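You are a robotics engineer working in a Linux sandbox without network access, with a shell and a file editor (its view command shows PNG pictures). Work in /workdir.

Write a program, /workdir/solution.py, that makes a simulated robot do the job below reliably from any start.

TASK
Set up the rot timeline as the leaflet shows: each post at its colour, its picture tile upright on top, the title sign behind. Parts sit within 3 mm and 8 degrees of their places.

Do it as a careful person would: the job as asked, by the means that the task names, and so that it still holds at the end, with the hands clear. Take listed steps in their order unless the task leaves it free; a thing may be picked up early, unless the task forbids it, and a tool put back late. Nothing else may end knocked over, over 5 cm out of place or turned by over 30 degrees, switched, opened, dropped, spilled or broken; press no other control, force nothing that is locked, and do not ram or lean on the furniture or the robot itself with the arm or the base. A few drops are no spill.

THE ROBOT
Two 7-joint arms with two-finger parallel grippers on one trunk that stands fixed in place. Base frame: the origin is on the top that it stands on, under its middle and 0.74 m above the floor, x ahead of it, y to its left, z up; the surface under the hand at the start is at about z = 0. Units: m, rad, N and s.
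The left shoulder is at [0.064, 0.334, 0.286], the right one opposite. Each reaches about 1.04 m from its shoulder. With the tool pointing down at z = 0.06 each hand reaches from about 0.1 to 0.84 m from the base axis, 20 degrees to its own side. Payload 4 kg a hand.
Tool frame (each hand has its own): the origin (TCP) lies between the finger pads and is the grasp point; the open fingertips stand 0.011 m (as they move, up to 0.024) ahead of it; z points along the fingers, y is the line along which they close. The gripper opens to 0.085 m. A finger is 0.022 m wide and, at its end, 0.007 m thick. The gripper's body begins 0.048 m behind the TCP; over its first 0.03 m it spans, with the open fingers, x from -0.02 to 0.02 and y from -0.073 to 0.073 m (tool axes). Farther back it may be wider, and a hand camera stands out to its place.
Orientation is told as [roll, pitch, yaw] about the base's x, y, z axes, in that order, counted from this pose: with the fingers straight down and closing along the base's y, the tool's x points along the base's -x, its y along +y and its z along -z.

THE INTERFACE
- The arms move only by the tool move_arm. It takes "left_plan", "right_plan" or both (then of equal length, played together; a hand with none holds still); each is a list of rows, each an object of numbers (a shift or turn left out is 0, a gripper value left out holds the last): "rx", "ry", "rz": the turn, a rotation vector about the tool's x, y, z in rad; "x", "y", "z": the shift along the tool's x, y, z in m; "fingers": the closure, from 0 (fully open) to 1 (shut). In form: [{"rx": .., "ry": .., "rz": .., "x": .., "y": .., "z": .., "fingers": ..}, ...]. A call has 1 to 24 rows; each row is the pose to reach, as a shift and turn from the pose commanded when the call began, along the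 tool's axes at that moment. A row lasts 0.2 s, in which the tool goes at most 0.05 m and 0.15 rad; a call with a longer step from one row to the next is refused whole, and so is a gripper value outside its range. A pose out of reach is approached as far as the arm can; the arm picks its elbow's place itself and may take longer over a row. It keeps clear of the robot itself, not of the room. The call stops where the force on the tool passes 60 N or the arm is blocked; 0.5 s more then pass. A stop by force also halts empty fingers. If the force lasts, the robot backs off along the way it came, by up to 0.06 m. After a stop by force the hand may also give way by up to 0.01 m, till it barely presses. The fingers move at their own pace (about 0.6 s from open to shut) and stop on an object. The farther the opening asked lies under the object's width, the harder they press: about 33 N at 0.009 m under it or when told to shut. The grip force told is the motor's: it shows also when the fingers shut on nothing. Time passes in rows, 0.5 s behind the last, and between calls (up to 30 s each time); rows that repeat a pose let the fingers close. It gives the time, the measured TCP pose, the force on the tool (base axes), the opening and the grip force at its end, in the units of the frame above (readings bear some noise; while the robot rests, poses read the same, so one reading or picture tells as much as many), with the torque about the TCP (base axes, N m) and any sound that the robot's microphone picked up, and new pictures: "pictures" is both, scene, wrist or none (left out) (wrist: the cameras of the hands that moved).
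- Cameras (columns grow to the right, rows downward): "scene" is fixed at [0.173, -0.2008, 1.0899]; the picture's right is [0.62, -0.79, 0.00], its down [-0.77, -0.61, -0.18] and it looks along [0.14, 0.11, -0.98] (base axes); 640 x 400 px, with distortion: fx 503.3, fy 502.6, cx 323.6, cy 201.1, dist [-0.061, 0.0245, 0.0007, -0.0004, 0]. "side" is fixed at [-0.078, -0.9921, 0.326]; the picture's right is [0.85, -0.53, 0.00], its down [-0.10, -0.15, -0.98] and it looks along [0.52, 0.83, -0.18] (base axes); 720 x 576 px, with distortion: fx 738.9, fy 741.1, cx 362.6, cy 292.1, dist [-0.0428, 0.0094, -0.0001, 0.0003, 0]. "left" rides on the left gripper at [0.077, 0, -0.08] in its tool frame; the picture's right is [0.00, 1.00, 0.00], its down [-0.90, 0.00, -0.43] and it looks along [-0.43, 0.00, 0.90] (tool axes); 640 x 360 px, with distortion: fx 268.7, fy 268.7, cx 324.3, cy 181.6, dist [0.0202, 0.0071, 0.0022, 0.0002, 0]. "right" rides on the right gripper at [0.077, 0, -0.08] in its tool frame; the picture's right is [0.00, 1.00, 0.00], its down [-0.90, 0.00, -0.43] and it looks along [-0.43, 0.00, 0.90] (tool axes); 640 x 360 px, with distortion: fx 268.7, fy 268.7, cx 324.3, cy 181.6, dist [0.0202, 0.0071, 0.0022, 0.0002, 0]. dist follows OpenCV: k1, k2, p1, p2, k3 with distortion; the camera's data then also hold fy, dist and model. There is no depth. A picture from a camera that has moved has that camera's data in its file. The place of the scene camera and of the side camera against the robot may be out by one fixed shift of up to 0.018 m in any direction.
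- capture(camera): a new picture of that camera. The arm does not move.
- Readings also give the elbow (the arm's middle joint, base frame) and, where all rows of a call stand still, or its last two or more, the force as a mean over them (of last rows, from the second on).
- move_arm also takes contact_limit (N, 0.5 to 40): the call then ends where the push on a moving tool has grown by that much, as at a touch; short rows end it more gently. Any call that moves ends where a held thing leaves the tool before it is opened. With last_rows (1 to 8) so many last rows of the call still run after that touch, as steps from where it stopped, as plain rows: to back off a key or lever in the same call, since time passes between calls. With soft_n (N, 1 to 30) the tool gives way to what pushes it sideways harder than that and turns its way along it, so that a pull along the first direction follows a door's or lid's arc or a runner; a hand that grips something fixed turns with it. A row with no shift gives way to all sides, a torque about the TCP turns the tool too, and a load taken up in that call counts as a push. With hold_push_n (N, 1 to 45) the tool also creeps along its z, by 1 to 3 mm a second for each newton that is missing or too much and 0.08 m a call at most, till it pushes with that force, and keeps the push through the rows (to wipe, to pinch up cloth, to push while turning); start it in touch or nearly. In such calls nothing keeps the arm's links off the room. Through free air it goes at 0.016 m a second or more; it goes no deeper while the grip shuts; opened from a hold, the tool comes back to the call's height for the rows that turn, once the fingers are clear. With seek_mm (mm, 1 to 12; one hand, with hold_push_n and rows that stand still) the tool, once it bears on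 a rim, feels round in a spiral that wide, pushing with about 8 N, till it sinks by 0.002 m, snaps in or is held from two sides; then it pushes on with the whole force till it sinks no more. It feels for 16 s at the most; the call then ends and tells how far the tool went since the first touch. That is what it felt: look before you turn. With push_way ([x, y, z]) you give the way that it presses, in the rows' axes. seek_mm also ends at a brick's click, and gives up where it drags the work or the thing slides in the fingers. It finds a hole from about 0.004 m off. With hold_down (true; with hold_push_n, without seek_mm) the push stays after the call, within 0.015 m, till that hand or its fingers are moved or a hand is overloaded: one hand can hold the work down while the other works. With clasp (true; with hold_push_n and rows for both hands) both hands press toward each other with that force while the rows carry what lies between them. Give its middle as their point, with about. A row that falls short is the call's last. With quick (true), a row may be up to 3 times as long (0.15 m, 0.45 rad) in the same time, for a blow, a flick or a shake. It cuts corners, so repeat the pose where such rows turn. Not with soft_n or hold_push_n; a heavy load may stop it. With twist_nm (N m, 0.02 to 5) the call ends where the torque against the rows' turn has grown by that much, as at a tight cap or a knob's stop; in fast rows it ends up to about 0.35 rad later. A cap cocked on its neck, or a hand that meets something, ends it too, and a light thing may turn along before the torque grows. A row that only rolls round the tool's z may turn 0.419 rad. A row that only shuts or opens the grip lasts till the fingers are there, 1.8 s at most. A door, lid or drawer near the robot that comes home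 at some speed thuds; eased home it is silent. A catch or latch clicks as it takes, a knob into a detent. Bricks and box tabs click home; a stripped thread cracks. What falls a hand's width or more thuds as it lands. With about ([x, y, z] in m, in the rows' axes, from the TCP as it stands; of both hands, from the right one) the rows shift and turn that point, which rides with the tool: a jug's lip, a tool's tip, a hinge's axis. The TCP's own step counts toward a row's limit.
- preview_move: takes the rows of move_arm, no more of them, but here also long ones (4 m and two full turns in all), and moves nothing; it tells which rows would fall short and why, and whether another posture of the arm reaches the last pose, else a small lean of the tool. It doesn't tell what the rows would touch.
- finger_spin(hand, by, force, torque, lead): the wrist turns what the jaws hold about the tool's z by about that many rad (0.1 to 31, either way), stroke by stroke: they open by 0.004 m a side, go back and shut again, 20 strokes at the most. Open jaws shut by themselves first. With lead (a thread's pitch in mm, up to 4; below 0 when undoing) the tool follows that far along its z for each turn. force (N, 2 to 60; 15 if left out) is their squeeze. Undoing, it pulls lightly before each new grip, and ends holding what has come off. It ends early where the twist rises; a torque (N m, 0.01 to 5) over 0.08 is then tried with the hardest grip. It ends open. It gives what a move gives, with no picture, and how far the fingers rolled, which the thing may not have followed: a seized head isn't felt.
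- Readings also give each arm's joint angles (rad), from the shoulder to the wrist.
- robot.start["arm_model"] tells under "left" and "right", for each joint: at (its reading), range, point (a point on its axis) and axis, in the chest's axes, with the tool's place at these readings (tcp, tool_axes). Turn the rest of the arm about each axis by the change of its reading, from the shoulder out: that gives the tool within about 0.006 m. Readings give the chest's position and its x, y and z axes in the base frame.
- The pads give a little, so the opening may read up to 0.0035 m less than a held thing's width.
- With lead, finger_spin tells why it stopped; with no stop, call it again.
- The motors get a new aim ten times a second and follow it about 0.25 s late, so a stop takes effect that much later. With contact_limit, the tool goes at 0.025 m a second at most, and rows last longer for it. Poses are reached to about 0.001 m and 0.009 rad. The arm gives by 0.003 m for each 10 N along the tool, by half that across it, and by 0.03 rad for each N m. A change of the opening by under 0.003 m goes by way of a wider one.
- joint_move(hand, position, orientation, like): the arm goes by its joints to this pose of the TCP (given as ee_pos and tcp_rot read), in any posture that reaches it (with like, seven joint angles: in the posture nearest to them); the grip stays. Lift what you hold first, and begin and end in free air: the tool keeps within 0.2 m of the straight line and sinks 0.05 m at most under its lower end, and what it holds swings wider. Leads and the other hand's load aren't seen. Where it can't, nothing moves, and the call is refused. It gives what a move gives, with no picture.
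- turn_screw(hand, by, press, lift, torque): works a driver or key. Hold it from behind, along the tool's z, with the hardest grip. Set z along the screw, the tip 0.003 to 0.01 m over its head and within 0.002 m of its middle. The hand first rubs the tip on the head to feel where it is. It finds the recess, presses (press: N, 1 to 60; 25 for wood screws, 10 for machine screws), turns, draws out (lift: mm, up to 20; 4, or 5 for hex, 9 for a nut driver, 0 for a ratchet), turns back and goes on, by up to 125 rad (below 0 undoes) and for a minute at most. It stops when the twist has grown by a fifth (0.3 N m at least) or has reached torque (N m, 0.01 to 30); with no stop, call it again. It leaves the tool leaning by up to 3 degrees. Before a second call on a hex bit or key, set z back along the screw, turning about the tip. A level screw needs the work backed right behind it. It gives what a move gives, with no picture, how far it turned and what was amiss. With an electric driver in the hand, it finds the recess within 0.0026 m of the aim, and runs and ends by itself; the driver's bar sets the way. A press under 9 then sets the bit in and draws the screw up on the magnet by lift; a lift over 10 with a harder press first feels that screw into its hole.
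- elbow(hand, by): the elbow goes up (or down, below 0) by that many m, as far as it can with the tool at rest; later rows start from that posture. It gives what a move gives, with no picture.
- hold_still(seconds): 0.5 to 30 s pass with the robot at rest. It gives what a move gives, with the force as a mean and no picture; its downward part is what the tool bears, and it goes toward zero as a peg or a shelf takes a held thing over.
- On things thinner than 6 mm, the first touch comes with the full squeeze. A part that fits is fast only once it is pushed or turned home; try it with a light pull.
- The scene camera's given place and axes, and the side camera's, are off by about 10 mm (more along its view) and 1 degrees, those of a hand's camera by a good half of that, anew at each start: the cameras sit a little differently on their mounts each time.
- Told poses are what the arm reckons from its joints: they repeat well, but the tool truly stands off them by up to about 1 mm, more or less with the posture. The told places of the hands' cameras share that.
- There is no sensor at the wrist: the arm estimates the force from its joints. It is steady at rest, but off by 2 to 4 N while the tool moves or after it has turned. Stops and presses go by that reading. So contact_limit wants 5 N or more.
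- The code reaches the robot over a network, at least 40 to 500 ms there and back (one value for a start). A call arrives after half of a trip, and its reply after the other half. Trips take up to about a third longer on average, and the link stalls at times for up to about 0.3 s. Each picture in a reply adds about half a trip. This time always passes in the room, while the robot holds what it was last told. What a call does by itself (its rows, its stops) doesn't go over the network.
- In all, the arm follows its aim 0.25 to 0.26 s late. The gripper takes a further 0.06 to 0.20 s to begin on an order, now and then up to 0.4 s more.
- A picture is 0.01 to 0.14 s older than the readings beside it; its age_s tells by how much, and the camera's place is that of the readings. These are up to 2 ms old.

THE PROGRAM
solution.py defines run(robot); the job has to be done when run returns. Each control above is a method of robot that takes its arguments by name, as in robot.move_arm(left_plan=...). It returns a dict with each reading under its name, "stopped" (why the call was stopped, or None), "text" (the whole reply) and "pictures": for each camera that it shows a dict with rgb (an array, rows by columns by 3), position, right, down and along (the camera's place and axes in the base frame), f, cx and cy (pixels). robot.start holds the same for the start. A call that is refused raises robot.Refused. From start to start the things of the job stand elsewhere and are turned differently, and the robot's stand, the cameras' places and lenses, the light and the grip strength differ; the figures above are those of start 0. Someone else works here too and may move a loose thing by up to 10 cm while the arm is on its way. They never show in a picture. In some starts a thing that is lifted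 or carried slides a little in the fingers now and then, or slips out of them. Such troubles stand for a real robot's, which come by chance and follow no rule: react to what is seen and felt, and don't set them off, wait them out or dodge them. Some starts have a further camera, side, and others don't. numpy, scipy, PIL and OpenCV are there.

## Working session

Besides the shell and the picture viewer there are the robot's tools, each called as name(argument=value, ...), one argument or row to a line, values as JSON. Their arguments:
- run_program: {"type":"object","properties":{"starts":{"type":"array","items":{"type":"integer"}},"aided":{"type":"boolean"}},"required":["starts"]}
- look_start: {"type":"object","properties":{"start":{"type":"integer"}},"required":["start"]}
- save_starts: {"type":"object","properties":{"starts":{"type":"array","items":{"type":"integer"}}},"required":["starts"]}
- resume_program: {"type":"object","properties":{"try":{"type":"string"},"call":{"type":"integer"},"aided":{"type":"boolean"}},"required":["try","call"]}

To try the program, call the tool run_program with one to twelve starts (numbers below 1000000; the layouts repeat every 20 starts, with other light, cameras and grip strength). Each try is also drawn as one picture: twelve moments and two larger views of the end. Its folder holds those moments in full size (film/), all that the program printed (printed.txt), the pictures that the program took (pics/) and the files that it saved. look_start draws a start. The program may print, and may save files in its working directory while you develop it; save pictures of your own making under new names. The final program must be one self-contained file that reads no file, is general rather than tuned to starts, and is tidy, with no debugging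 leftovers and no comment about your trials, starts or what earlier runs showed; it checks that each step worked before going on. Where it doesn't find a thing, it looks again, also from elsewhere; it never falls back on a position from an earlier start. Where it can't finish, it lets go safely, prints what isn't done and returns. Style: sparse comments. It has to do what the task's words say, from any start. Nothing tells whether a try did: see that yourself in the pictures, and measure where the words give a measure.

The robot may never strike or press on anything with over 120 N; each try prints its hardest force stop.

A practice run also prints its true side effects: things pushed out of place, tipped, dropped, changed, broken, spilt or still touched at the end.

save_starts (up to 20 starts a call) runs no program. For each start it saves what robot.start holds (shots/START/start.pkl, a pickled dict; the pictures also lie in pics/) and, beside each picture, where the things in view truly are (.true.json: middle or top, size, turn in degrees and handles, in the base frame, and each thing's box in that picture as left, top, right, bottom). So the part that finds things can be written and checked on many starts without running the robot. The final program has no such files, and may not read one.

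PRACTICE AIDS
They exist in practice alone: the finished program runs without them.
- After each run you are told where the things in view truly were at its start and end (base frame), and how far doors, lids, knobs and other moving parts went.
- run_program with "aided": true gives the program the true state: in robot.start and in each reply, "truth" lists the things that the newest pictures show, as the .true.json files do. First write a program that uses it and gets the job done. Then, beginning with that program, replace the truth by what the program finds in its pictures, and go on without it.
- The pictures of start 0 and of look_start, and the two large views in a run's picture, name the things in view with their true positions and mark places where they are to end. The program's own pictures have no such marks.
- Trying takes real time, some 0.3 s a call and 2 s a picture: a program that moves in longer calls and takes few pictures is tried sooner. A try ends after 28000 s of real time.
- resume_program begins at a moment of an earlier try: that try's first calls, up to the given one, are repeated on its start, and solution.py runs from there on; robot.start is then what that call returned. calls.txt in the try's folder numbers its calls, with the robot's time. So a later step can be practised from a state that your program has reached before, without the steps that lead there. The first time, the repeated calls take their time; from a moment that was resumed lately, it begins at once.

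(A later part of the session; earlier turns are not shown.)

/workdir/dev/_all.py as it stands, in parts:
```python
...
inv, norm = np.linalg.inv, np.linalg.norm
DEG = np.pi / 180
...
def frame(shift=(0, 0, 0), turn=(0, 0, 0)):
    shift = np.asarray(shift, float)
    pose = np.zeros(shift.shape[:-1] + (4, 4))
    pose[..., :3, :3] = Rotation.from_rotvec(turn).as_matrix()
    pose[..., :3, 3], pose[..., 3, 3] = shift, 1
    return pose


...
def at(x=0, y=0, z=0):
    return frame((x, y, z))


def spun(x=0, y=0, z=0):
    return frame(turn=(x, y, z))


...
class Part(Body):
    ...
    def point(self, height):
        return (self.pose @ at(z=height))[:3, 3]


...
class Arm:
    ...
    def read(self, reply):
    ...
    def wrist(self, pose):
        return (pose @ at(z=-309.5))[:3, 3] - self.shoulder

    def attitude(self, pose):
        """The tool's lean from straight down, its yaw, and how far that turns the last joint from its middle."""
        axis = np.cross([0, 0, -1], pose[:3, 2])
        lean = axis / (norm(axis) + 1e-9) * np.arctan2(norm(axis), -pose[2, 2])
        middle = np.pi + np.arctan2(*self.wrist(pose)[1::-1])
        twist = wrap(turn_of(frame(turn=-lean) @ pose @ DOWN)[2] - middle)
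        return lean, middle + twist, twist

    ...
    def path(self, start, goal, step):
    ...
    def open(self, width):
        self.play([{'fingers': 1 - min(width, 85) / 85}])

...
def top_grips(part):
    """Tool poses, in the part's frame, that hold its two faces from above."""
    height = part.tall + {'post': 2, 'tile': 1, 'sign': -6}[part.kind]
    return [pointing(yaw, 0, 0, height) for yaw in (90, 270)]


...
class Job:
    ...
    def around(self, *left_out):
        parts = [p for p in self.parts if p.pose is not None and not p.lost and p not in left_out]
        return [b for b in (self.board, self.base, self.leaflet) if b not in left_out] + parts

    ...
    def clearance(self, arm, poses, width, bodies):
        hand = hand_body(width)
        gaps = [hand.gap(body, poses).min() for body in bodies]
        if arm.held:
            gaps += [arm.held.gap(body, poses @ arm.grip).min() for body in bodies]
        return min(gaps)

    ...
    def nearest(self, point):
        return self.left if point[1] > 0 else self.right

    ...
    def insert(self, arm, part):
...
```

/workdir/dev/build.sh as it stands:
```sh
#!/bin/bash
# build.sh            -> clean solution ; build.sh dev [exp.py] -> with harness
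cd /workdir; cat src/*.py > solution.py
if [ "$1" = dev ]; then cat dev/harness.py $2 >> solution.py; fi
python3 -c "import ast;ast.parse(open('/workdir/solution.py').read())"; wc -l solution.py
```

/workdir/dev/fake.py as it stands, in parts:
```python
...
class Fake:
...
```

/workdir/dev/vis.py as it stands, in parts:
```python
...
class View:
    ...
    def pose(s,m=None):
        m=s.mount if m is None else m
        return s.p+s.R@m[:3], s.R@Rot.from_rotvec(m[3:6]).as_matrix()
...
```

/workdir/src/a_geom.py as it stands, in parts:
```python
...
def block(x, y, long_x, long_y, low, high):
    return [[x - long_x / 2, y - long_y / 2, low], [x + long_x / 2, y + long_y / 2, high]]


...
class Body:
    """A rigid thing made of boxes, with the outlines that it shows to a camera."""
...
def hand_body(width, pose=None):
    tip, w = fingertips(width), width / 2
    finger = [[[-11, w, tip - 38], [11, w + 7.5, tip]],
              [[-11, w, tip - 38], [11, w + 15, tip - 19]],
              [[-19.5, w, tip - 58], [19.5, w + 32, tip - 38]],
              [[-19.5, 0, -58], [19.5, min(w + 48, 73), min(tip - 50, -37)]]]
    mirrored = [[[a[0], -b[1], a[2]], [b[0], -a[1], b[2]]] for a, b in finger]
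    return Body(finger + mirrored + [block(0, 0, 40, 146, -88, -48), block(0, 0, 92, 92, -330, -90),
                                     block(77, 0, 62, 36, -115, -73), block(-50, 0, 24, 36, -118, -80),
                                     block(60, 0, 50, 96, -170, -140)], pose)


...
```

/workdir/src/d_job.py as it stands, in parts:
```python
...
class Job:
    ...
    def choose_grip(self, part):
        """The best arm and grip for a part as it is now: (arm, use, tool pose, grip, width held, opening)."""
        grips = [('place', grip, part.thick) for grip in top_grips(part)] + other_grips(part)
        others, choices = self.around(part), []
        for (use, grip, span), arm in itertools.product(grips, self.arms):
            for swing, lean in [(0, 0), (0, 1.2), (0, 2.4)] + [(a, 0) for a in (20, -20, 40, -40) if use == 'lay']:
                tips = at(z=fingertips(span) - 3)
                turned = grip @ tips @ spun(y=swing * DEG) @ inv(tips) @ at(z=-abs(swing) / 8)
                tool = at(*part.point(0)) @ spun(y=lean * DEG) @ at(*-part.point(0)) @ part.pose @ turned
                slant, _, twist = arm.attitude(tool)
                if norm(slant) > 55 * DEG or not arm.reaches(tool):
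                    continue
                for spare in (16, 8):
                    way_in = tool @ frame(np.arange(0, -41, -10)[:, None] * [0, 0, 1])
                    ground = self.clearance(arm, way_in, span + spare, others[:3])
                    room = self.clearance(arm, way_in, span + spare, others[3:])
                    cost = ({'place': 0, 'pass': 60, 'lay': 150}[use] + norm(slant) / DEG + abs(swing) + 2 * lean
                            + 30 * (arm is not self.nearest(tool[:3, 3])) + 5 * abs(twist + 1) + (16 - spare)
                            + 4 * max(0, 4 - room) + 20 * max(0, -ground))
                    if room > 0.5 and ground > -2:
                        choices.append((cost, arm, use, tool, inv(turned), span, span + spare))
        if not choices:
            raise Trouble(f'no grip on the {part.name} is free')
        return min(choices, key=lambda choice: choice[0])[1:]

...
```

```bash
cd /workdir && cat > /tmp/t.py <<'E'
import sys; sys.path.insert(0,'/workdir/dev')
from fake import *
F=Fake(1)
J=Job(F); J.base.pose=J.board.pose=J.leaflet.pose=F.K
for p,q in zip(J.parts,F.parts): p.pose=q.pose
print(F.K[:2,3])
for part in J.parts:
    others=J.around(part)
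    for grip in top_grips(part):
        for lean in (0,1.2,2.4):
            arm=J.nearest(part.point(0))
            tool=at(*part.point(0))@spun(y=lean*DEG)@at(*-part.point(0))@part.pose@grip
            way_in = tool @ frame(np.arange(0, -41, -10)[:, None] * [0, 0, 1])
            print(part.name,lean,tool[:3,3],round(norm(arm.wrist(tool)),1),arm.wrist(tool),round(arm.attitude(tool)[2]/DEG),[round(J.clearance(arm,way_in,part.thick+s,o),1) for s in (16,8) for o in (others[:3],others[3:])])
        break
E
python3 /tmp/t.py; ls runs/008_start3; cat runs/008_start3/printed.txt | tail -20
```

```text
[240. -10.]
green post 0 [285. 285.  61.] 244.5 [225.  -45.   84.5] -79 [np.float64(15.3), np.float64(0.2), np.float64(14.8), np.float64(0.2)]
green post 1.2 [286.05 285.    60.99] 251.4 [232.53 -45.    84.42] -79 [np.float64(14.8), np.float64(-2.3), np.float64(14.4), np.float64(-2.3)]
green post 2.4 [287.09 285.    60.96] 258.3 [240.05 -45.    84.18] -79 [np.float64(14.3), np.float64(-4.9), np.float64(14.0), np.float64(-4.9)]
yellow post 0 [285. 225.  75.] 267.1 [ 225.  -105.    98.5] -65 [np.float64(29.3), np.float64(11.0), np.float64(28.8), np.float64(14.2)]
yellow post 1.2 [286.34 225.    74.99] 273.7 [ 232.82 -105.     98.42] -66 [np.float64(28.8), np.float64(9.7), np.float64(28.4), np.float64(12.2)]
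yellow post 2.4 [287.68 225.    74.94] 280.3 [ 240.64 -105.     98.17] -66 [np.float64(28.3), np.float64(8.3), np.float64(28.0), np.float64(10.3)]
orange post 0 [285. 345.  89.] 252.0 [225.   15.  112.5] -94 [np.float64(43.3), np.float64(11.0), np.float64(42.8), np.float64(14.2)]
orange post 1.2 [286.63 345.    88.98] 259.2 [233.12  15.   112.42] -94 [np.float64(42.8), np.float64(9.7), np.float64(42.4), np.float64(12.0)]
orange post 2.4 [288.27 345.    88.93] 266.4 [241.23  15.   112.16] -94 [np.float64(42.3), np.float64(8.3), np.float64(41.9), np.float64(9.7)]
red post 0 [365. 225. 103.] 346.5 [ 305.  -105.   126.5] -71 [np.float64(57.3), np.float64(16.7), np.float64(56.8), np.float64(16.7)]
red post 1.2 [366.93 225.   102.98] 353.9 [ 313.41 -105.    126.41] -71 [np.float64(56.9), np.float64(16.7), np.float64(56.4), np.float64(16.7)]
red post 2.4 [368.85 225.   102.92] 361.3 [ 321.81 -105.    126.15] -72 [np.float64(56.5), np.float64(16.7), np.float64(55.9), np.float64(16.7)]
purple post 0 [365. 345. 117.] 336.1 [305.   15.  140.5] -93 [np.float64(71.3), np.float64(16.7), np.float64(70.8), np.float64(16.7)]
purple post 1.2 [367.22 345.   116.98] 344.0 [313.7   15.   140.41] -93 [np.float64(70.3), np.float64(16.7), np.float64(70.4), np.float64(16.7)]
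purple post 2.4 [369.44 345.   116.91] 351.9 [322.4   15.   140.14] -93 [np.float64(68.6), np.float64(16.7), np.float64(69.9), np.float64(16.7)]
blue post 0 [365. 285. 131.] 344.8 [305.  -45.  154.5] -82 [np.float64(78.0), np.float64(25.2), np.float64(78.0), np.float64(25.2)]
blue post 1.2 [367.51 285.   130.97] 352.8 [313.99 -45.   154.41] -82 [np.float64(76.6), np.float64(25.2), np.float64(76.7), np.float64(25.2)]
blue post 2.4 [370.03 285.   130.89] 360.7 [322.99 -45.   154.12] -82 [np.float64(75.2), np.float64(25.2), np.float64(75.4), np.float64(25.2)]
green tile 0 [ 365. -305.   55.] 315.9 [305.   25.   78.5] -95 [np.float64(8.6), np.float64(-2.5), np.float64(8.5), np.float64(-2.5)]
green tile 1.2 [ 365.86 -305.     54.99] 323.0 [312.34  25.    78.42] -95 [np.float64(8.3), np.float64(-5.3), np.float64(8.2), np.float64(-5.3)]
green tile 2.4 [ 366.72 -305.     54.96] 330.0 [319.68  25.    78.19] -94 [np.float64(7.9), np.float64(-8.1), np.float64(7.9), np.float64(-8.1)]
yellow tile 0 [ 285. -245.   55.] 253.0 [225.   85.   78.5] -111 [np.float64(8.6), np.float64(20.5), np.float64(8.5), np.float64(20.5)]
yellow tile 1.2 [ 285.86 -245.     54.99] 259.5 [232.34  85.    78.42] -110 [np.float64(8.3), np.float64(20.5), np.float64(8.2), np.float64(20.5)]
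yellow tile 2.4 [ 286.72 -245.     54.96] 266.1 [239.68  85.    78.19] -110 [np.float64(7.9), np.float64(20.5), np.float64(7.9), np.float64(20.5)]
orange tile 0 [ 365. -365.   55.] 316.9 [305.  -35.   78.5] -83 [np.float64(8.6), np.float64(-2.5), np.float64(8.5), np.float64(-2.5)]
orange tile 1.2 [ 365.86 -365.     54.99] 323.9 [312.34 -35.    78.42] -84 [np.float64(8.3), np.float64(-5.3), np.float64(8.2), np.float64(-5.3)]
orange tile 2.4 [ 366.72 -365.     54.96] 331.0 [319.68 -35.    78.19] -84 [np.float64(7.9), np.float64(-8.1), np.float64(7.9), np.float64(-8.1)]
red tile 0 [ 285. -305.   55.] 239.6 [225.   25.   78.5] -96 [np.float64(8.6), np.float64(20.5), np.float64(8.5), np.float64(20.5)]
red tile 1.2 [ 285.86 -305.     54.99] 246.5 [232.34  25.    78.42] -96 [np.float64(8.3), np.float64(20.5), np.float64(8.2), np.float64(20.5)]
red tile 2.4 [ 286.72 -305.     54.96] 253.3 [239.68  25.    78.19] -96 [np.float64(7.9), np.float64(20.5), np.float64(7.9), np.float64(20.5)]
purple tile 0 [ 365. -245.   55.] 326.2 [305.   85.   78.5] -106 [np.float64(8.6), np.float64(-2.5), np.float64(8.5), np.float64(-2.5)]
purple tile 1.2 [ 365.86 -245.     54.99] 333.1 [312.34  85.    78.42] -105 [np.float64(8.3), np.float64(-5.3), np.float64(8.2), np.float64(-5.3)]
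purple tile 2.4 [ 366.72 -245.     54.96] 339.9 [319.68  85.    78.19] -105 [np.float64(7.9), np.float64(-8.1), np.float64(7.9), np.float64(-8.1)]
blue tile 0 [ 285. -365.   55.] 240.9 [225.  -35.   78.5] -81 [np.float64(8.6), np.float64(20.5), np.float64(8.5), np.float64(20.5)]
blue tile 1.2 [ 285.86 -365.     54.99] 247.7 [232.34 -35.    78.42] -81 [np.float64(8.3), np.float64(20.5), np.float64(8.2), np.float64(20.5)]
blue tile 2.4 [ 286.72 -365.     54.96] 254.5 [239.68 -35.    78.19] -82 [np.float64(7.9), np.float64(20.5), np.float64(7.9), np.float64(20.5)]
title sign 0 [ 437. -305.  141.] 412.1 [377.   25.  164.5] -94 [np.float64(43.0), np.float64(62.6), np.float64(43.0), np.float64(62.5)]
title sign 1.2 [ 439.7  -305.    140.97] 420.5 [386.18  25.   164.4 ] -94 [np.float64(41.8), np.float64(64.1), np.float64(41.8), np.float64(64.0)]
title sign 2.4 [ 442.4  -305.    140.89] 428.8 [395.36  25.   164.12] -94 [np.float64(40.4), np.float64(65.6), np.float64(40.6), np.float64(65.5)]
calls.txt
film
film.png
pics
printed.txt
solution.py
.
.
.
.
.
.
.
.
.
.
.
.
.
.
.
.
.
.
.
```

```bash
cd /workdir && cat runs/007_start2/solution.py | head -150; ls runs/007_start2/pics | head -20; ls runs/007_start2/film
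```

```text
import numpy as np, cv2, pickle
from scipy.spatial.transform import Rotation as Rot
R0=np.diag([-1.,1,-1])
def rot(r=0,p=0,y=0): return Rot.from_euler('xyz',[r,p,y]).as_matrix()@R0
def rz(a): return Rot.from_rotvec([0,0,a]).as_matrix()
def wrap(a): return (a+np.pi)%(2*np.pi)-np.pi
LOG={}
class Arm:
    def __init__(s,robot,side):
        s.robot,s.side=robot,side; s.sign=1 if side=='left' else -1; s.sh=np.array([0.06,0.33*s.sign,0.286]); s.read(robot.start); s.C=s.R
    def read(s,r):
        s.r=r; s.p=np.array(r[s.side+'_ee_pos']); s.R=rot(*r[s.side+'_tcp_rot']); s.f=np.array(r[s.side+'_force']); s.w=r[s.side+'_opening']; s.q=np.array(r[s.side+'_joint angles'])
        if 'leant' in r['text'] or (r['stopped'] and 'as much as was asked' not in r['stopped']): print('!!!',r['stopped'],[l for l in r['text'].split('\n') if 'leant' in l])
    def go(s,p=None,R=None,width=None,step=0.04,wind=False,**kw):
        p0,C=s.p,s.C
        p=p0 if p is None else np.array(p,float); R=C if R is None else R
        turn=wrap(np.arctan2(R[1,1],R[0,1])-np.arctan2(C[1,1],C[0,1]))
        if wind:
            b=np.arctan2(*(p-s.sh)[1::-1])-np.arctan2(*(p0-s.sh)[1::-1])
            q=s.q[6]-s.sign*(turn-b); turn-=s.sign*(wrap(q)-q)
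        w=Rot.from_matrix(C.T@rz(-turn)@R).as_rotvec()
        n=int(max(1,np.ceil(np.linalg.norm(p-p0)/step),np.ceil((np.linalg.norm(w)+abs(turn))/0.14)))
        P=[(p0+(p-p0)*t,rz(turn*t)@C@Rot.from_rotvec(w*t).as_matrix()) for t in np.arange(n+1)/n]
        for k in range(0,n,20):
            a,A=P[k]
            rows=[dict(zip(['x','y','z','rx','ry','rz'],map(float,np.r_[A.T@(b-a),Rot.from_matrix(A.T@B).as_rotvec()]))) for b,B in P[k+1:k+21]]
            if width is not None:
                for r in rows: r['fingers']=float(np.clip(1-width/0.085,0,1))
            r=s.robot.move_arm(**{s.side+'_plan':rows},**kw); s.read(r)
            if r['stopped']: break
        s.C=s.R if r['stopped'] else R
        print(s.side,'to',p.round(4),'err',((s.p-p)*1000).round(1),(Rot.from_matrix(s.R@R.T).as_rotvec()*1000).round(0),'f',s.f,'w',s.w,'q',s.q.round(2),(r['stopped'] or '')[:60],r['time_s'])
        return r
    def posture(s,yaw):
        p=[0.31,0.33*s.sign,0.22]
        s.go([min(s.p[0],0.33),s.p[1],min(s.p[2],0.28)]); s.go(p)
        s.read(s.robot.elbow(hand=s.side,by=0.3)); print('elbow',s.q,s.p,s.r[s.side+'_elbow'],s.r['time_s'])
        like=np.array([0,0,0,2.2,0,0.94,wrap(np.pi-s.sign*yaw)]); q0=s.q.copy()
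        s.read(s.robot.joint_move(hand=s.side,position=p,orientation=[0,0,yaw],like=like.tolist())); s.C=rot(0,0,yaw)
        print('posture',s.q,s.p,s.r['time_s'])
    def shot(s,name):
        r=s.robot.capture(camera=s.side); LOG[name]={**s.r,**r}; return r
COL='green yellow orange red purple blue'.split()
TIL=['apple core','carton','shirt','tin can','bottle','cracked cup']
def tr(r,name):
    for t in r['truth']:
        if t['name']==name: return t
def move(A,name,top,R,wopen,dz,h,dest,depth,zc,lane,wind=False):
    A.go([*A.p[:2],max(A.p[2],0.19)]); A.go([*top[:2],0.19],R,width=wopen,wind=True)
    A.go(top+[0,0,0.04]); A.go(top+[0,0,0.035]); A.shot(name+'_0')
    g=top+[0,0,dz]; A.go(g,step=0.015); A.go(width=0); r=A.shot(name+'_1'); off=A.p-top
    def rep(r,tag):
        t=tr(r,name); print('  >>',name,tag,t and ((np.array(t['centre'])+[0,0,h/2]+off-A.p)*1000).round(0),t and (t.get('yaw'),t.get('tilt'),t['centre']),A.w)
    rep(r,'gripped')
    A.go(A.p+[0,0,0.02],step=0.01); A.go([*A.p[:2],zc])
    tgt=dest+[0,0,h]+off
    A.go([lane,A.p[1],zc]); A.go([lane,tgt[1],zc],wind=True); A.go([*tgt[:2],zc]); A.go(tgt+[0,0,0.012]); A.go(tgt+[0,0,0.008]); rep(A.shot(name+'_3'),'hover')
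    if A.w<0.001:
        A.go(A.p+[0,0,0.06],width=wopen); print('  >> lost',tr(A.shot(name+'_lost'),name)); return
    if abs(A.p[2]-tgt[2]-0.008)>0.003: A.go(A.p+[0,0,0.02]); A.go(width=wopen); return
    for dx,dy in [(0,0),(1,0),(-1,0),(0,1),(0,-1),(1,1),(-1,1),(1,-1),(-1,-1)]:
        o=np.array([dx,dy,0])*0.0009
        A.go(tgt+o+[0,0,0.002],R); r=A.go(tgt+o-[0,0,0.004],step=0.0015,contact_limit=6)
        if A.p[2]<tgt[2]-0.0028: break
        if (dx,dy)==(0,0): A.shot(name+'_b')
        A.go(tgt+o+[0,0,0.004])
    else: print('  >> FAILED',name)
    A.go(A.p-[0,0,depth],step=0.0015,contact_limit=8); print('  >> depth',tgt[2]-A.p[2],'try',dx,dy)
    A.go(width=wopen); A.go(A.p+[0,0,0.035]); print('  >> end',tr(A.shot(name+'_4'),name))
def run(robot):
    T={t['name']:t for t in robot.start['truth']}
    b=np.array(T['timeline board']['centre']); b[2]=0; k=b+[-0.07,0,0.03]
    L,Rr=Arm(robot,'left'),Arm(robot,'right')
    Y=rot(0,0,np.pi/2)
    try:
        Rr.posture(np.pi/2); L.posture(np.pi/2)
        LOG['scene']=robot.capture(camera='scene'); LOG['b']=b
        def cal(A):
            A.go(k+[0.03,0.06*A.sign,0.16],rot(0,0,0),wind=True); A.shot(A.side+'_c0')
            A.go(k+[0.02,0.03*A.sign,0.14],rot(0,0,np.pi/2),wind=True); A.shot(A.side+'_c1')
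        cal(L); L.go(b+[0.015,0.33,0.2]); L.shot('left_rack')
        for i,c in enumerate(COL):
            h=0.048+0.014*i; top=b+[[-.025,.295,0],[-.025,.235,0],[-.025,.355,0],[.055,.235,0],[.055,.355,0],[.055,.295,0]][i]+[0,0,0.011+h]
            move(L,c+' post',top,Y,0.032,0.002,h,k+[0,0.14-0.056*i,0],0.02,h+(0.15 if i in(0,4) else 0.06) if i else 0.16,b[0]+0.015)
        L.go([*L.p[:2],0.22]); L.go([0.31,0.40,0.22])
        Rr.go([0.31,-0.2,0.22]);cal(Rr); Rr.go(b+[0.0,-0.26,0.2]); Rr.shot('right_rack')
        for i,c in enumerate(TIL):
            top=b+[[.055,-.295,0],[-.025,-.235,0],[.055,-.355,0],[-.025,-.295,0],[.055,-.235,0],[-.025,-.355,0]][i]+[0,0,0.054]
            edge=i in (1,5)
            move(Rr,c+' tile',top,rot(0,0,0) if edge else Y,0.05 if edge else 0.018,0.001,0.04,k+[0,0.14-0.056*i,0.034+0.014*i],0.014,0.2,b[0]+0.015)
        move(Rr,'title sign',b+[0.127,-0.295,0.147],Y,0.02,-0.006,0.135,k+[0.033,0.105,0],0.02,0.19,b[0]+0.127-0.01)
    finally:
        pickle.dump(LOG,open('log.pkl','wb'))
000_left.json
000_left.png
000_right.json
000_right.png
000_scene.json
000_scene.png
000_side.json
000_side.png
012_scene.json
012_scene.png
014_left.json
014_left.png
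017_left.json
017_left.png
019_left.json
019_left.png
025_left.json
025_left.png
028_left.json
028_left.png
00_0s.png
01_32s.png
02_50s.png
03_73s.png
04_96s.png
05_122s.png
06_145s.png
07_179s.png
08_226s.png
09_287s.png
10_336s.png
11_406s.png
```

```bash
cd /workdir && python3 - <<'E'
import re
p='src/a_geom.py'; s=open(p).read()
s=s.replace("""    return Body(finger + mirrored + [block(0, 0, 40, 146, -88, -48), block(0, 0, 92, 92, -330, -90),
                                     block(77, 0, 62, 36, -115, -73), block(-50, 0, 24, 36, -118, -80),
                                     block(60, 0, 50, 96, -170, -140)], pose)""","""    return Body(finger + mirrored + [block(0, 0, 40, 126 + width / 4, -92, -48), block(0, 0, 92, 92, -330, -90),
                                     block(77, 0, 62, 36, -115, -73), block(-50, 0, 24, 36, -118, -80),
                                     block(60, 0, 50, 96, -170, -140)], pose)""")
open(p,'w').write(s)
p='src/d_job.py'; s=open(p).read()
s=s.replace("[(0, 0), (0, 1.2), (0, 2.4)]","[(0, lean) for lean in (0, 0.6, 1.3, 2.4)]")
open(p,'w').write(s)
E
time python3 dev/fake.py 1; grep -c . /tmp/fake1.txt; grep -E "TROUBLE|FAKE|set_up ->" /tmp/fake1.txt | head -30
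```

```text
cpu 52 calls 377 time 328
seed 1 [240. -10.] bad [] hits []
517
[62 49] set_up -> True
[87 71] set_up -> True
[112 93] set_up -> True
[136 114] set_up -> True
[160 135] set_up -> True
[184 156] set_up -> True
[215 184] set_up -> True
[242 208] set_up -> True
[271 234] set_up -> True
[298 258] set_up -> True
[323 280] set_up -> True
[348 302] set_up -> True
[375 326] set_up -> True
real	0m50.991s
user	0m51.079s
sys	0m2.122s
```

```bash
cd /workdir && dev/build.sh dev
```

```text
1037 solution.py
```

run_program(
  starts=[1,3,8,11],
  aided=true,
)

```text
start 1: the program ran to its end; ended at 819 s after 512 calls; force stops 0; side effects: none; picture: runs/009_start1/film.png
truly, at the start (base frame, m): green post middle [0.285, 0.285, 0.035], turned -90.0 degrees; apple core tile middle [0.365, -0.305, 0.034], turned -90.0 degrees; yellow post middle [0.285, 0.225, 0.042], turned -90.0 degrees; carton tile middle [0.285, -0.245, 0.034], turned -90.0 degrees; orange post middle [0.285, 0.345, 0.049], turned -90.0 degrees; shirt tile middle [0.365, -0.365, 0.034], turned -90.0 degrees; red post middle [0.365, 0.225, 0.056], turned -90.0 degrees; tin can tile middle [0.285, -0.305, 0.034], turned -90.0 degrees; purple post middle [0.365, 0.345, 0.063], turned -90.0 degrees; bottle tile middle [0.365, -0.245, 0.034], turned -90.0 degrees; blue post middle [0.365, 0.285, 0.07], turned -90.0 degrees; cracked cup tile middle [0.285, -0.365, 0.034], turned -90.0 degrees; title sign middle [0.437, -0.305, 0.08], turned -90.0 degrees; timeline leaflet middle [0.582, 0.001, 0.133], turned -90.0 degrees; timeline board middle [0.31, -0.01, 0.014], turned -90.0 degrees; timeline base middle [0.24, -0.01, 0.019], turned -90.0 degrees
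truly, at the end (base frame, m): green post middle [0.24, 0.13, 0.04], turned -90.0 degrees; apple core tile middle [0.24, 0.13, 0.074], turned 90.0 degrees; yellow post middle [0.24, 0.074, 0.047], turned -91.0 degrees; carton tile middle [0.24, 0.075, 0.088], turned 89.0 degrees; orange post middle [0.24, 0.018, 0.054], turned -90.0 degrees; shirt tile middle [0.24, 0.018, 0.102], turned 90.0 degrees; red post middle [0.24, -0.038, 0.061], turned -90.0 degrees; tin can tile middle [0.239, -0.038, 0.116], turned 90.0 degrees; purple post middle [0.24, -0.094, 0.068], turned -90.0 degrees; bottle tile middle [0.365, -0.245, 0.034], turned -90.0 degrees; blue post middle [0.24, -0.15, 0.075], turned -90.0 degrees; cracked cup tile middle [0.285, -0.365, 0.034], turned -90.0 degrees; title sign middle [0.437, -0.305, 0.08], turned -90.0 degrees; orange t-shirt middle [0.254, 0.557, 0.03], its own corners (two of the hem, then the upper outer ends) [[0.286, 0.568, 0.009], [0.26, 0.575, 0.001], [0.196, 0.643, 0.001], [0.281, 0.457, 0.002]], the middle of its top edge [0.21, 0.54, 0.002], 22% lying open; red napkin middle [0.284, -0.55, 0.012], its own corners [[0.316, -0.576, 0.001], [0.272, -0.624, 0.021], [0.232, -0.586, 0.012], [0.36, -0.469, 0.001]], 33% lying open
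the purple tile is not to be found
no clear way for the left hand
no clear way for the left hand
no clear way for the left hand
no clear way for the left hand
no clear way for the left hand
no clear way for the left hand
no clear way for the left hand
not done: purple tile
cpu 51 calls 512 time 819.1

start 3: the program ran to its end; ended at 2973 s after 1728 calls; force stops 0; side effects: none; picture: runs/009_start3/film.png
truly, at the start (base frame, m): green post middle [0.335, 0.385, 0.035], turned -90.0 degrees; apple core tile middle [0.415, -0.205, 0.034], turned -90.0 degrees; yellow post middle [0.335, 0.325, 0.042], turned -90.0 degrees; carton tile middle [0.335, -0.145, 0.034], turned -90.0 degrees; orange post middle [0.335, 0.445, 0.049], turned -90.0 degrees; shirt tile middle [0.415, -0.265, 0.034], turned -90.0 degrees; red post middle [0.415, 0.325, 0.056], turned -90.0 degrees; tin can tile middle [0.335, -0.205, 0.034], turned -90.0 degrees; purple post middle [0.415, 0.445, 0.063], turned -90.0 degrees; bottle tile middle [0.415, -0.145, 0.034], turned -90.0 degrees; blue post middle [0.415, 0.385, 0.07], turned -90.0 degrees; cracked cup tile middle [0.335, -0.265, 0.034], turned -90.0 degrees; title sign middle [0.487, -0.205, 0.08], turned -90.0 degrees; timeline leaflet middle [0.628, 0.074, 0.133], turned -90.0 degrees; timeline board middle [0.36, 0.09, 0.014], turned -90.0 degrees; timeline base middle [0.29, 0.09, 0.019], turned -90.0 degrees
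truly, at the end (base frame, m): green post middle [0.291, 0.23, 0.04], turned -90.0 degrees; apple core tile middle [0.415, -0.205, 0.034], turned -90.0 degrees; yellow post middle [0.291, 0.174, 0.047], turned -90.0 degrees; carton tile middle [0.335, -0.145, 0.034], turned -90.0 degrees; orange post middle [0.291, 0.118, 0.054], turned -90.0 degrees; shirt tile middle [0.415, -0.265, 0.034], turned -90.0 degrees; red post middle [0.291, 0.063, 0.061], turned -90.0 degrees; tin can tile middle [0.335, -0.205, 0.034], turned -90.0 degrees; purple post middle [0.291, 0.007, 0.068], turned -90.0 degrees; bottle tile middle [0.415, -0.145, 0.034], turned -90.0 degrees; blue post middle [0.291, -0.05, 0.075], turned -90.0 degrees; cracked cup tile middle [0.335, -0.265, 0.034], turned -90.0 degrees; title sign middle [0.487, -0.205, 0.08], turned -90.0 degrees; orange t-shirt middle [0.304, 0.657, 0.03], its own corners (two of the hem, then the upper outer ends) [[0.336, 0.668, 0.009], [0.31, 0.675, 0.001], [0.245, 0.743, 0.001], [0.331, 0.557, 0.002]], the middle of its top edge [0.26, 0.64, 0.002], 22% lying open; red napkin middle [0.334, -0.45, 0.012], its own corners [[0.366, -0.476, 0.001], [0.322, -0.524, 0.021], [0.282, -0.486, 0.012], [0.41, -0.369, 0.001]], 33% lying open
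the purple post does not sit right; setting it again
the purple post does not go in
the green tile is not to be found
the green tile is not to be found
the green tile is not to be found
the green tile is not to be found
the green tile is not to be found
the green tile is not to be found
the green tile is not to be found
the green tile is not to be found
not done: green tile
cpu 285 calls 1728 time 2973.1

start 8: the program ran to its end; ended at 967 s after 561 calls; force stops 0; side effects: none; picture: runs/009_start8/film.png
truly, at the start (base frame, m): green post middle [0.285, 0.235, 0.035], turned -90.0 degrees; apple core tile middle [0.365, -0.355, 0.034], turned -90.0 degrees; yellow post middle [0.285, 0.175, 0.042], turned -90.0 degrees; carton tile middle [0.285, -0.295, 0.034], turned -90.0 degrees; orange post middle [0.285, 0.295, 0.049], turned -90.0 degrees; shirt tile middle [0.365, -0.415, 0.034], turned -90.0 degrees; red post middle [0.365, 0.175, 0.056], turned -90.0 degrees; tin can tile middle [0.285, -0.355, 0.034], turned -90.0 degrees; purple post middle [0.365, 0.295, 0.063], turned -90.0 degrees; bottle tile middle [0.365, -0.295, 0.034], turned -90.0 degrees; blue post middle [0.365, 0.235, 0.07], turned -90.0 degrees; cracked cup tile middle [0.285, -0.415, 0.034], turned -90.0 degrees; title sign middle [0.437, -0.355, 0.08], turned -90.0 degrees; timeline leaflet middle [0.578, -0.059, 0.133], turned -90.0 degrees; timeline board middle [0.31, -0.06, 0.014], turned -90.0 degrees; timeline base middle [0.24, -0.06, 0.019], turned -90.0 degrees
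truly, at the end (base frame, m): green post middle [0.24, 0.08, 0.04], turned -90.0 degrees; apple core tile middle [0.365, -0.355, 0.034], turned -90.0 degrees; yellow post middle [0.24, 0.024, 0.047], turned -90.0 degrees; carton tile middle [0.285, -0.295, 0.034], turned -90.0 degrees; orange post middle [0.24, -0.032, 0.054], turned -90.0 degrees; shirt tile middle [0.365, -0.415, 0.034], turned -90.0 degrees; red post middle [0.241, -0.088, 0.061], turned -90.0 degrees; tin can tile middle [0.285, -0.355, 0.034], turned -90.0 degrees; purple post middle [0.24, -0.144, 0.068], turned -90.0 degrees; bottle tile middle [0.365, -0.295, 0.034], turned -90.0 degrees; blue post middle [0.241, -0.2, 0.075], turned -90.0 degrees; cracked cup tile middle [0.285, -0.415, 0.034], turned -90.0 degrees; title sign middle [0.437, -0.355, 0.08], turned -90.0 degrees; orange t-shirt middle [0.254, 0.507, 0.03], its own corners (two of the hem, then the upper outer ends) [[0.286, 0.518, 0.009], [0.26, 0.525, 0.001], [0.196, 0.593, 0.001], [0.281, 0.407, 0.002]], the middle of its top edge [0.21, 0.49, 0.002], 22% lying open; red napkin middle [0.284, -0.6, 0.012], its own corners [[0.316, -0.626, 0.001], [0.272, -0.674, 0.021], [0.232, -0.636, 0.012], [0.36, -0.519, 0.001]], 33% lying open
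the orange post does not sit right; setting it again
the green tile is not to be found
the left arm falls short
the left arm falls short
the left arm falls short
the left arm falls short
the left arm falls short
the left arm falls short
the left arm falls short
not done: green tile
cpu 62 calls 561 time 966.4

start 11: the program ran to its end; ended at 967 s after 570 calls; force stops 0; side effects: none; picture: runs/009_start11/film.png
truly, at the start (base frame, m): green post middle [0.285, 0.185, 0.035], turned -90.0 degrees; apple core tile middle [0.365, -0.405, 0.034], turned -90.0 degrees; yellow post middle [0.285, 0.125, 0.042], turned -90.0 degrees; carton tile middle [0.285, -0.345, 0.034], turned -90.0 degrees; orange post middle [0.285, 0.245, 0.049], turned -90.0 degrees; shirt tile middle [0.365, -0.465, 0.034], turned -90.0 degrees; red post middle [0.365, 0.125, 0.056], turned -90.0 degrees; tin can tile middle [0.285, -0.405, 0.034], turned -90.0 degrees; purple post middle [0.365, 0.245, 0.063], turned -90.0 degrees; bottle tile middle [0.365, -0.345, 0.034], turned -90.0 degrees; blue post middle [0.365, 0.185, 0.07], turned -90.0 degrees; cracked cup tile middle [0.285, -0.465, 0.034], turned -90.0 degrees; title sign middle [0.437, -0.405, 0.08], turned -90.0 degrees; timeline leaflet middle [0.575, -0.1, 0.133], turned -89.0 degrees; red napkin middle [0.284, -0.65, 0.012], its own corners [[0.315, -0.677, 0.001], [0.271, -0.724, 0.021], [0.232, -0.686, 0.012], [0.359, -0.57, 0.001]], 33% lying open; timeline board middle [0.31, -0.11, 0.014], turned -90.0 degrees
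truly, at the end (base frame, m): green post middle [0.24, 0.03, 0.04], turned -90.0 degrees; apple core tile middle [0.24, 0.03, 0.074], turned 90.0 degrees; yellow post middle [0.24, -0.026, 0.047], turned -90.0 degrees; carton tile middle [0.24, -0.026, 0.088], turned 90.0 degrees; orange post middle [0.24, -0.082, 0.054], turned -90.0 degrees; shirt tile middle [0.24, -0.082, 0.102], turned 90.0 degrees; red post middle [0.24, -0.138, 0.061], turned -90.0 degrees; tin can tile middle [0.239, -0.138, 0.116], turned -90.0 degrees; purple post middle [0.24, -0.194, 0.068], turned -90.0 degrees; bottle tile middle [0.365, -0.345, 0.034], turned -90.0 degrees; blue post middle [0.24, -0.25, 0.075], turned -90.0 degrees; cracked cup tile middle [0.285, -0.465, 0.034], turned -90.0 degrees; title sign middle [0.437, -0.405, 0.08], turned -90.0 degrees; timeline leaflet middle [0.575, -0.1, 0.133], turned -89.0 degrees; orange t-shirt middle [0.254, 0.457, 0.03], its own corners (two of the hem, then the upper outer ends) [[0.286, 0.468, 0.009], [0.26, 0.475, 0.001], [0.196, 0.543, 0.001], [0.281, 0.357, 0.002]], the middle of its top edge [0.21, 0.44, 0.002], 22% lying open; timeline board middle [0.31, -0.11, 0.014], turned -90.0 degrees
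the purple tile is not to be found
no clear way for the right hand
no clear way for the right hand
no clear way for the right hand
Traceback (most recent call last):
  File "solution.py", line 944, in set_up
    arm, use = self.pick(part)
               ~~~~~~~~~^^^^^^
  File "solution.py", line 1005, in g
    b=before and before(*a,**k); r=f(*a,**k)
                                   ~^^^^^^^^
  File "solution.py", line 835, in pick
    self.find(part)
    ~~~~~~~~~^^^^^^
  File "solution.py", line 1005, in g
    b=before and before(*a,**k); r=f(*a,**k)
                                   ~^^^^^^^^
  File "solution.py", line 756, in find
    evidence = self.evidence(part, [self.watch(arm, spot, yaw, 270) for yaw in (90, 180, 260)])
                                    ~~~~~~~~~~^^^^^^^^^^^^^^^^^^^^^
  File "solution.py", line 666, in watch
    self.travel(arm, goal)
    ~~~~~~~~~~~^^^^^^^^^^^
  File "solution.py", line 629, in travel
    raise Trouble(f'no clear way for the {arm.side} hand')
<run_path>.Trouble: no clear way for the right hand

During handling of the above exception, another exception occurred:

Traceback (most recent call last):
  File "solution.py", line 1035, in run
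    try: globals().get('experiment',_run)(_R)
         ~~~~~~~~~~~~~~~~~~~~~~~~~~~~~~~~^^^^
  File "solution.py", line 972, in run
    if not job.set_up(part):
           ~~~~~~~~~~^^^^^^
  File "solution.py", line 1005, in g
    b=before and before(*a,**k); r=f(*a,**k)
                                   ~^^^^^^^^
  File "solution.py", line 956, in set_up
    self.withdraw()
    ~~~~~~~~~~~~~^^
  File "solution.py", line 1005, in g
    b=before and before(*a,**k); r=f(*a,**k)
                                   ~^^^^^^^^
  File "solution.py", line 965, in withdraw
    arm.shift(-30 * arm.pose[:3, 2])
    ~~~~~~~~~^^^^^^^^^^^^^^^^^^^^^^^
  File "solution.py", line 517, in shift
    return self.go(at(*way) @ self.pose, step, touch, turning=False)
           ~~~~~~~^^^^^^^^^^^^^^^^^^^^^^^^^^^^^^^^^^^^^^^^^^^^^^^^^^
  File "solution.py", line 1005, in g
    b=before and before(*a,**k); r=f(*a,**k)
                                   ~^^^^^^^^
  File "solution.py", line 512, in go
    raise Trouble(f'the {self.side} arm was stopped: {stopped}')
<run_path>.Trouble: the right arm was stopped: stopped in row 2 (right hand): the arm was blocked (forearm on something outside); the commanded pose is now the measured one
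cpu 57 calls 570 time 966.5
```

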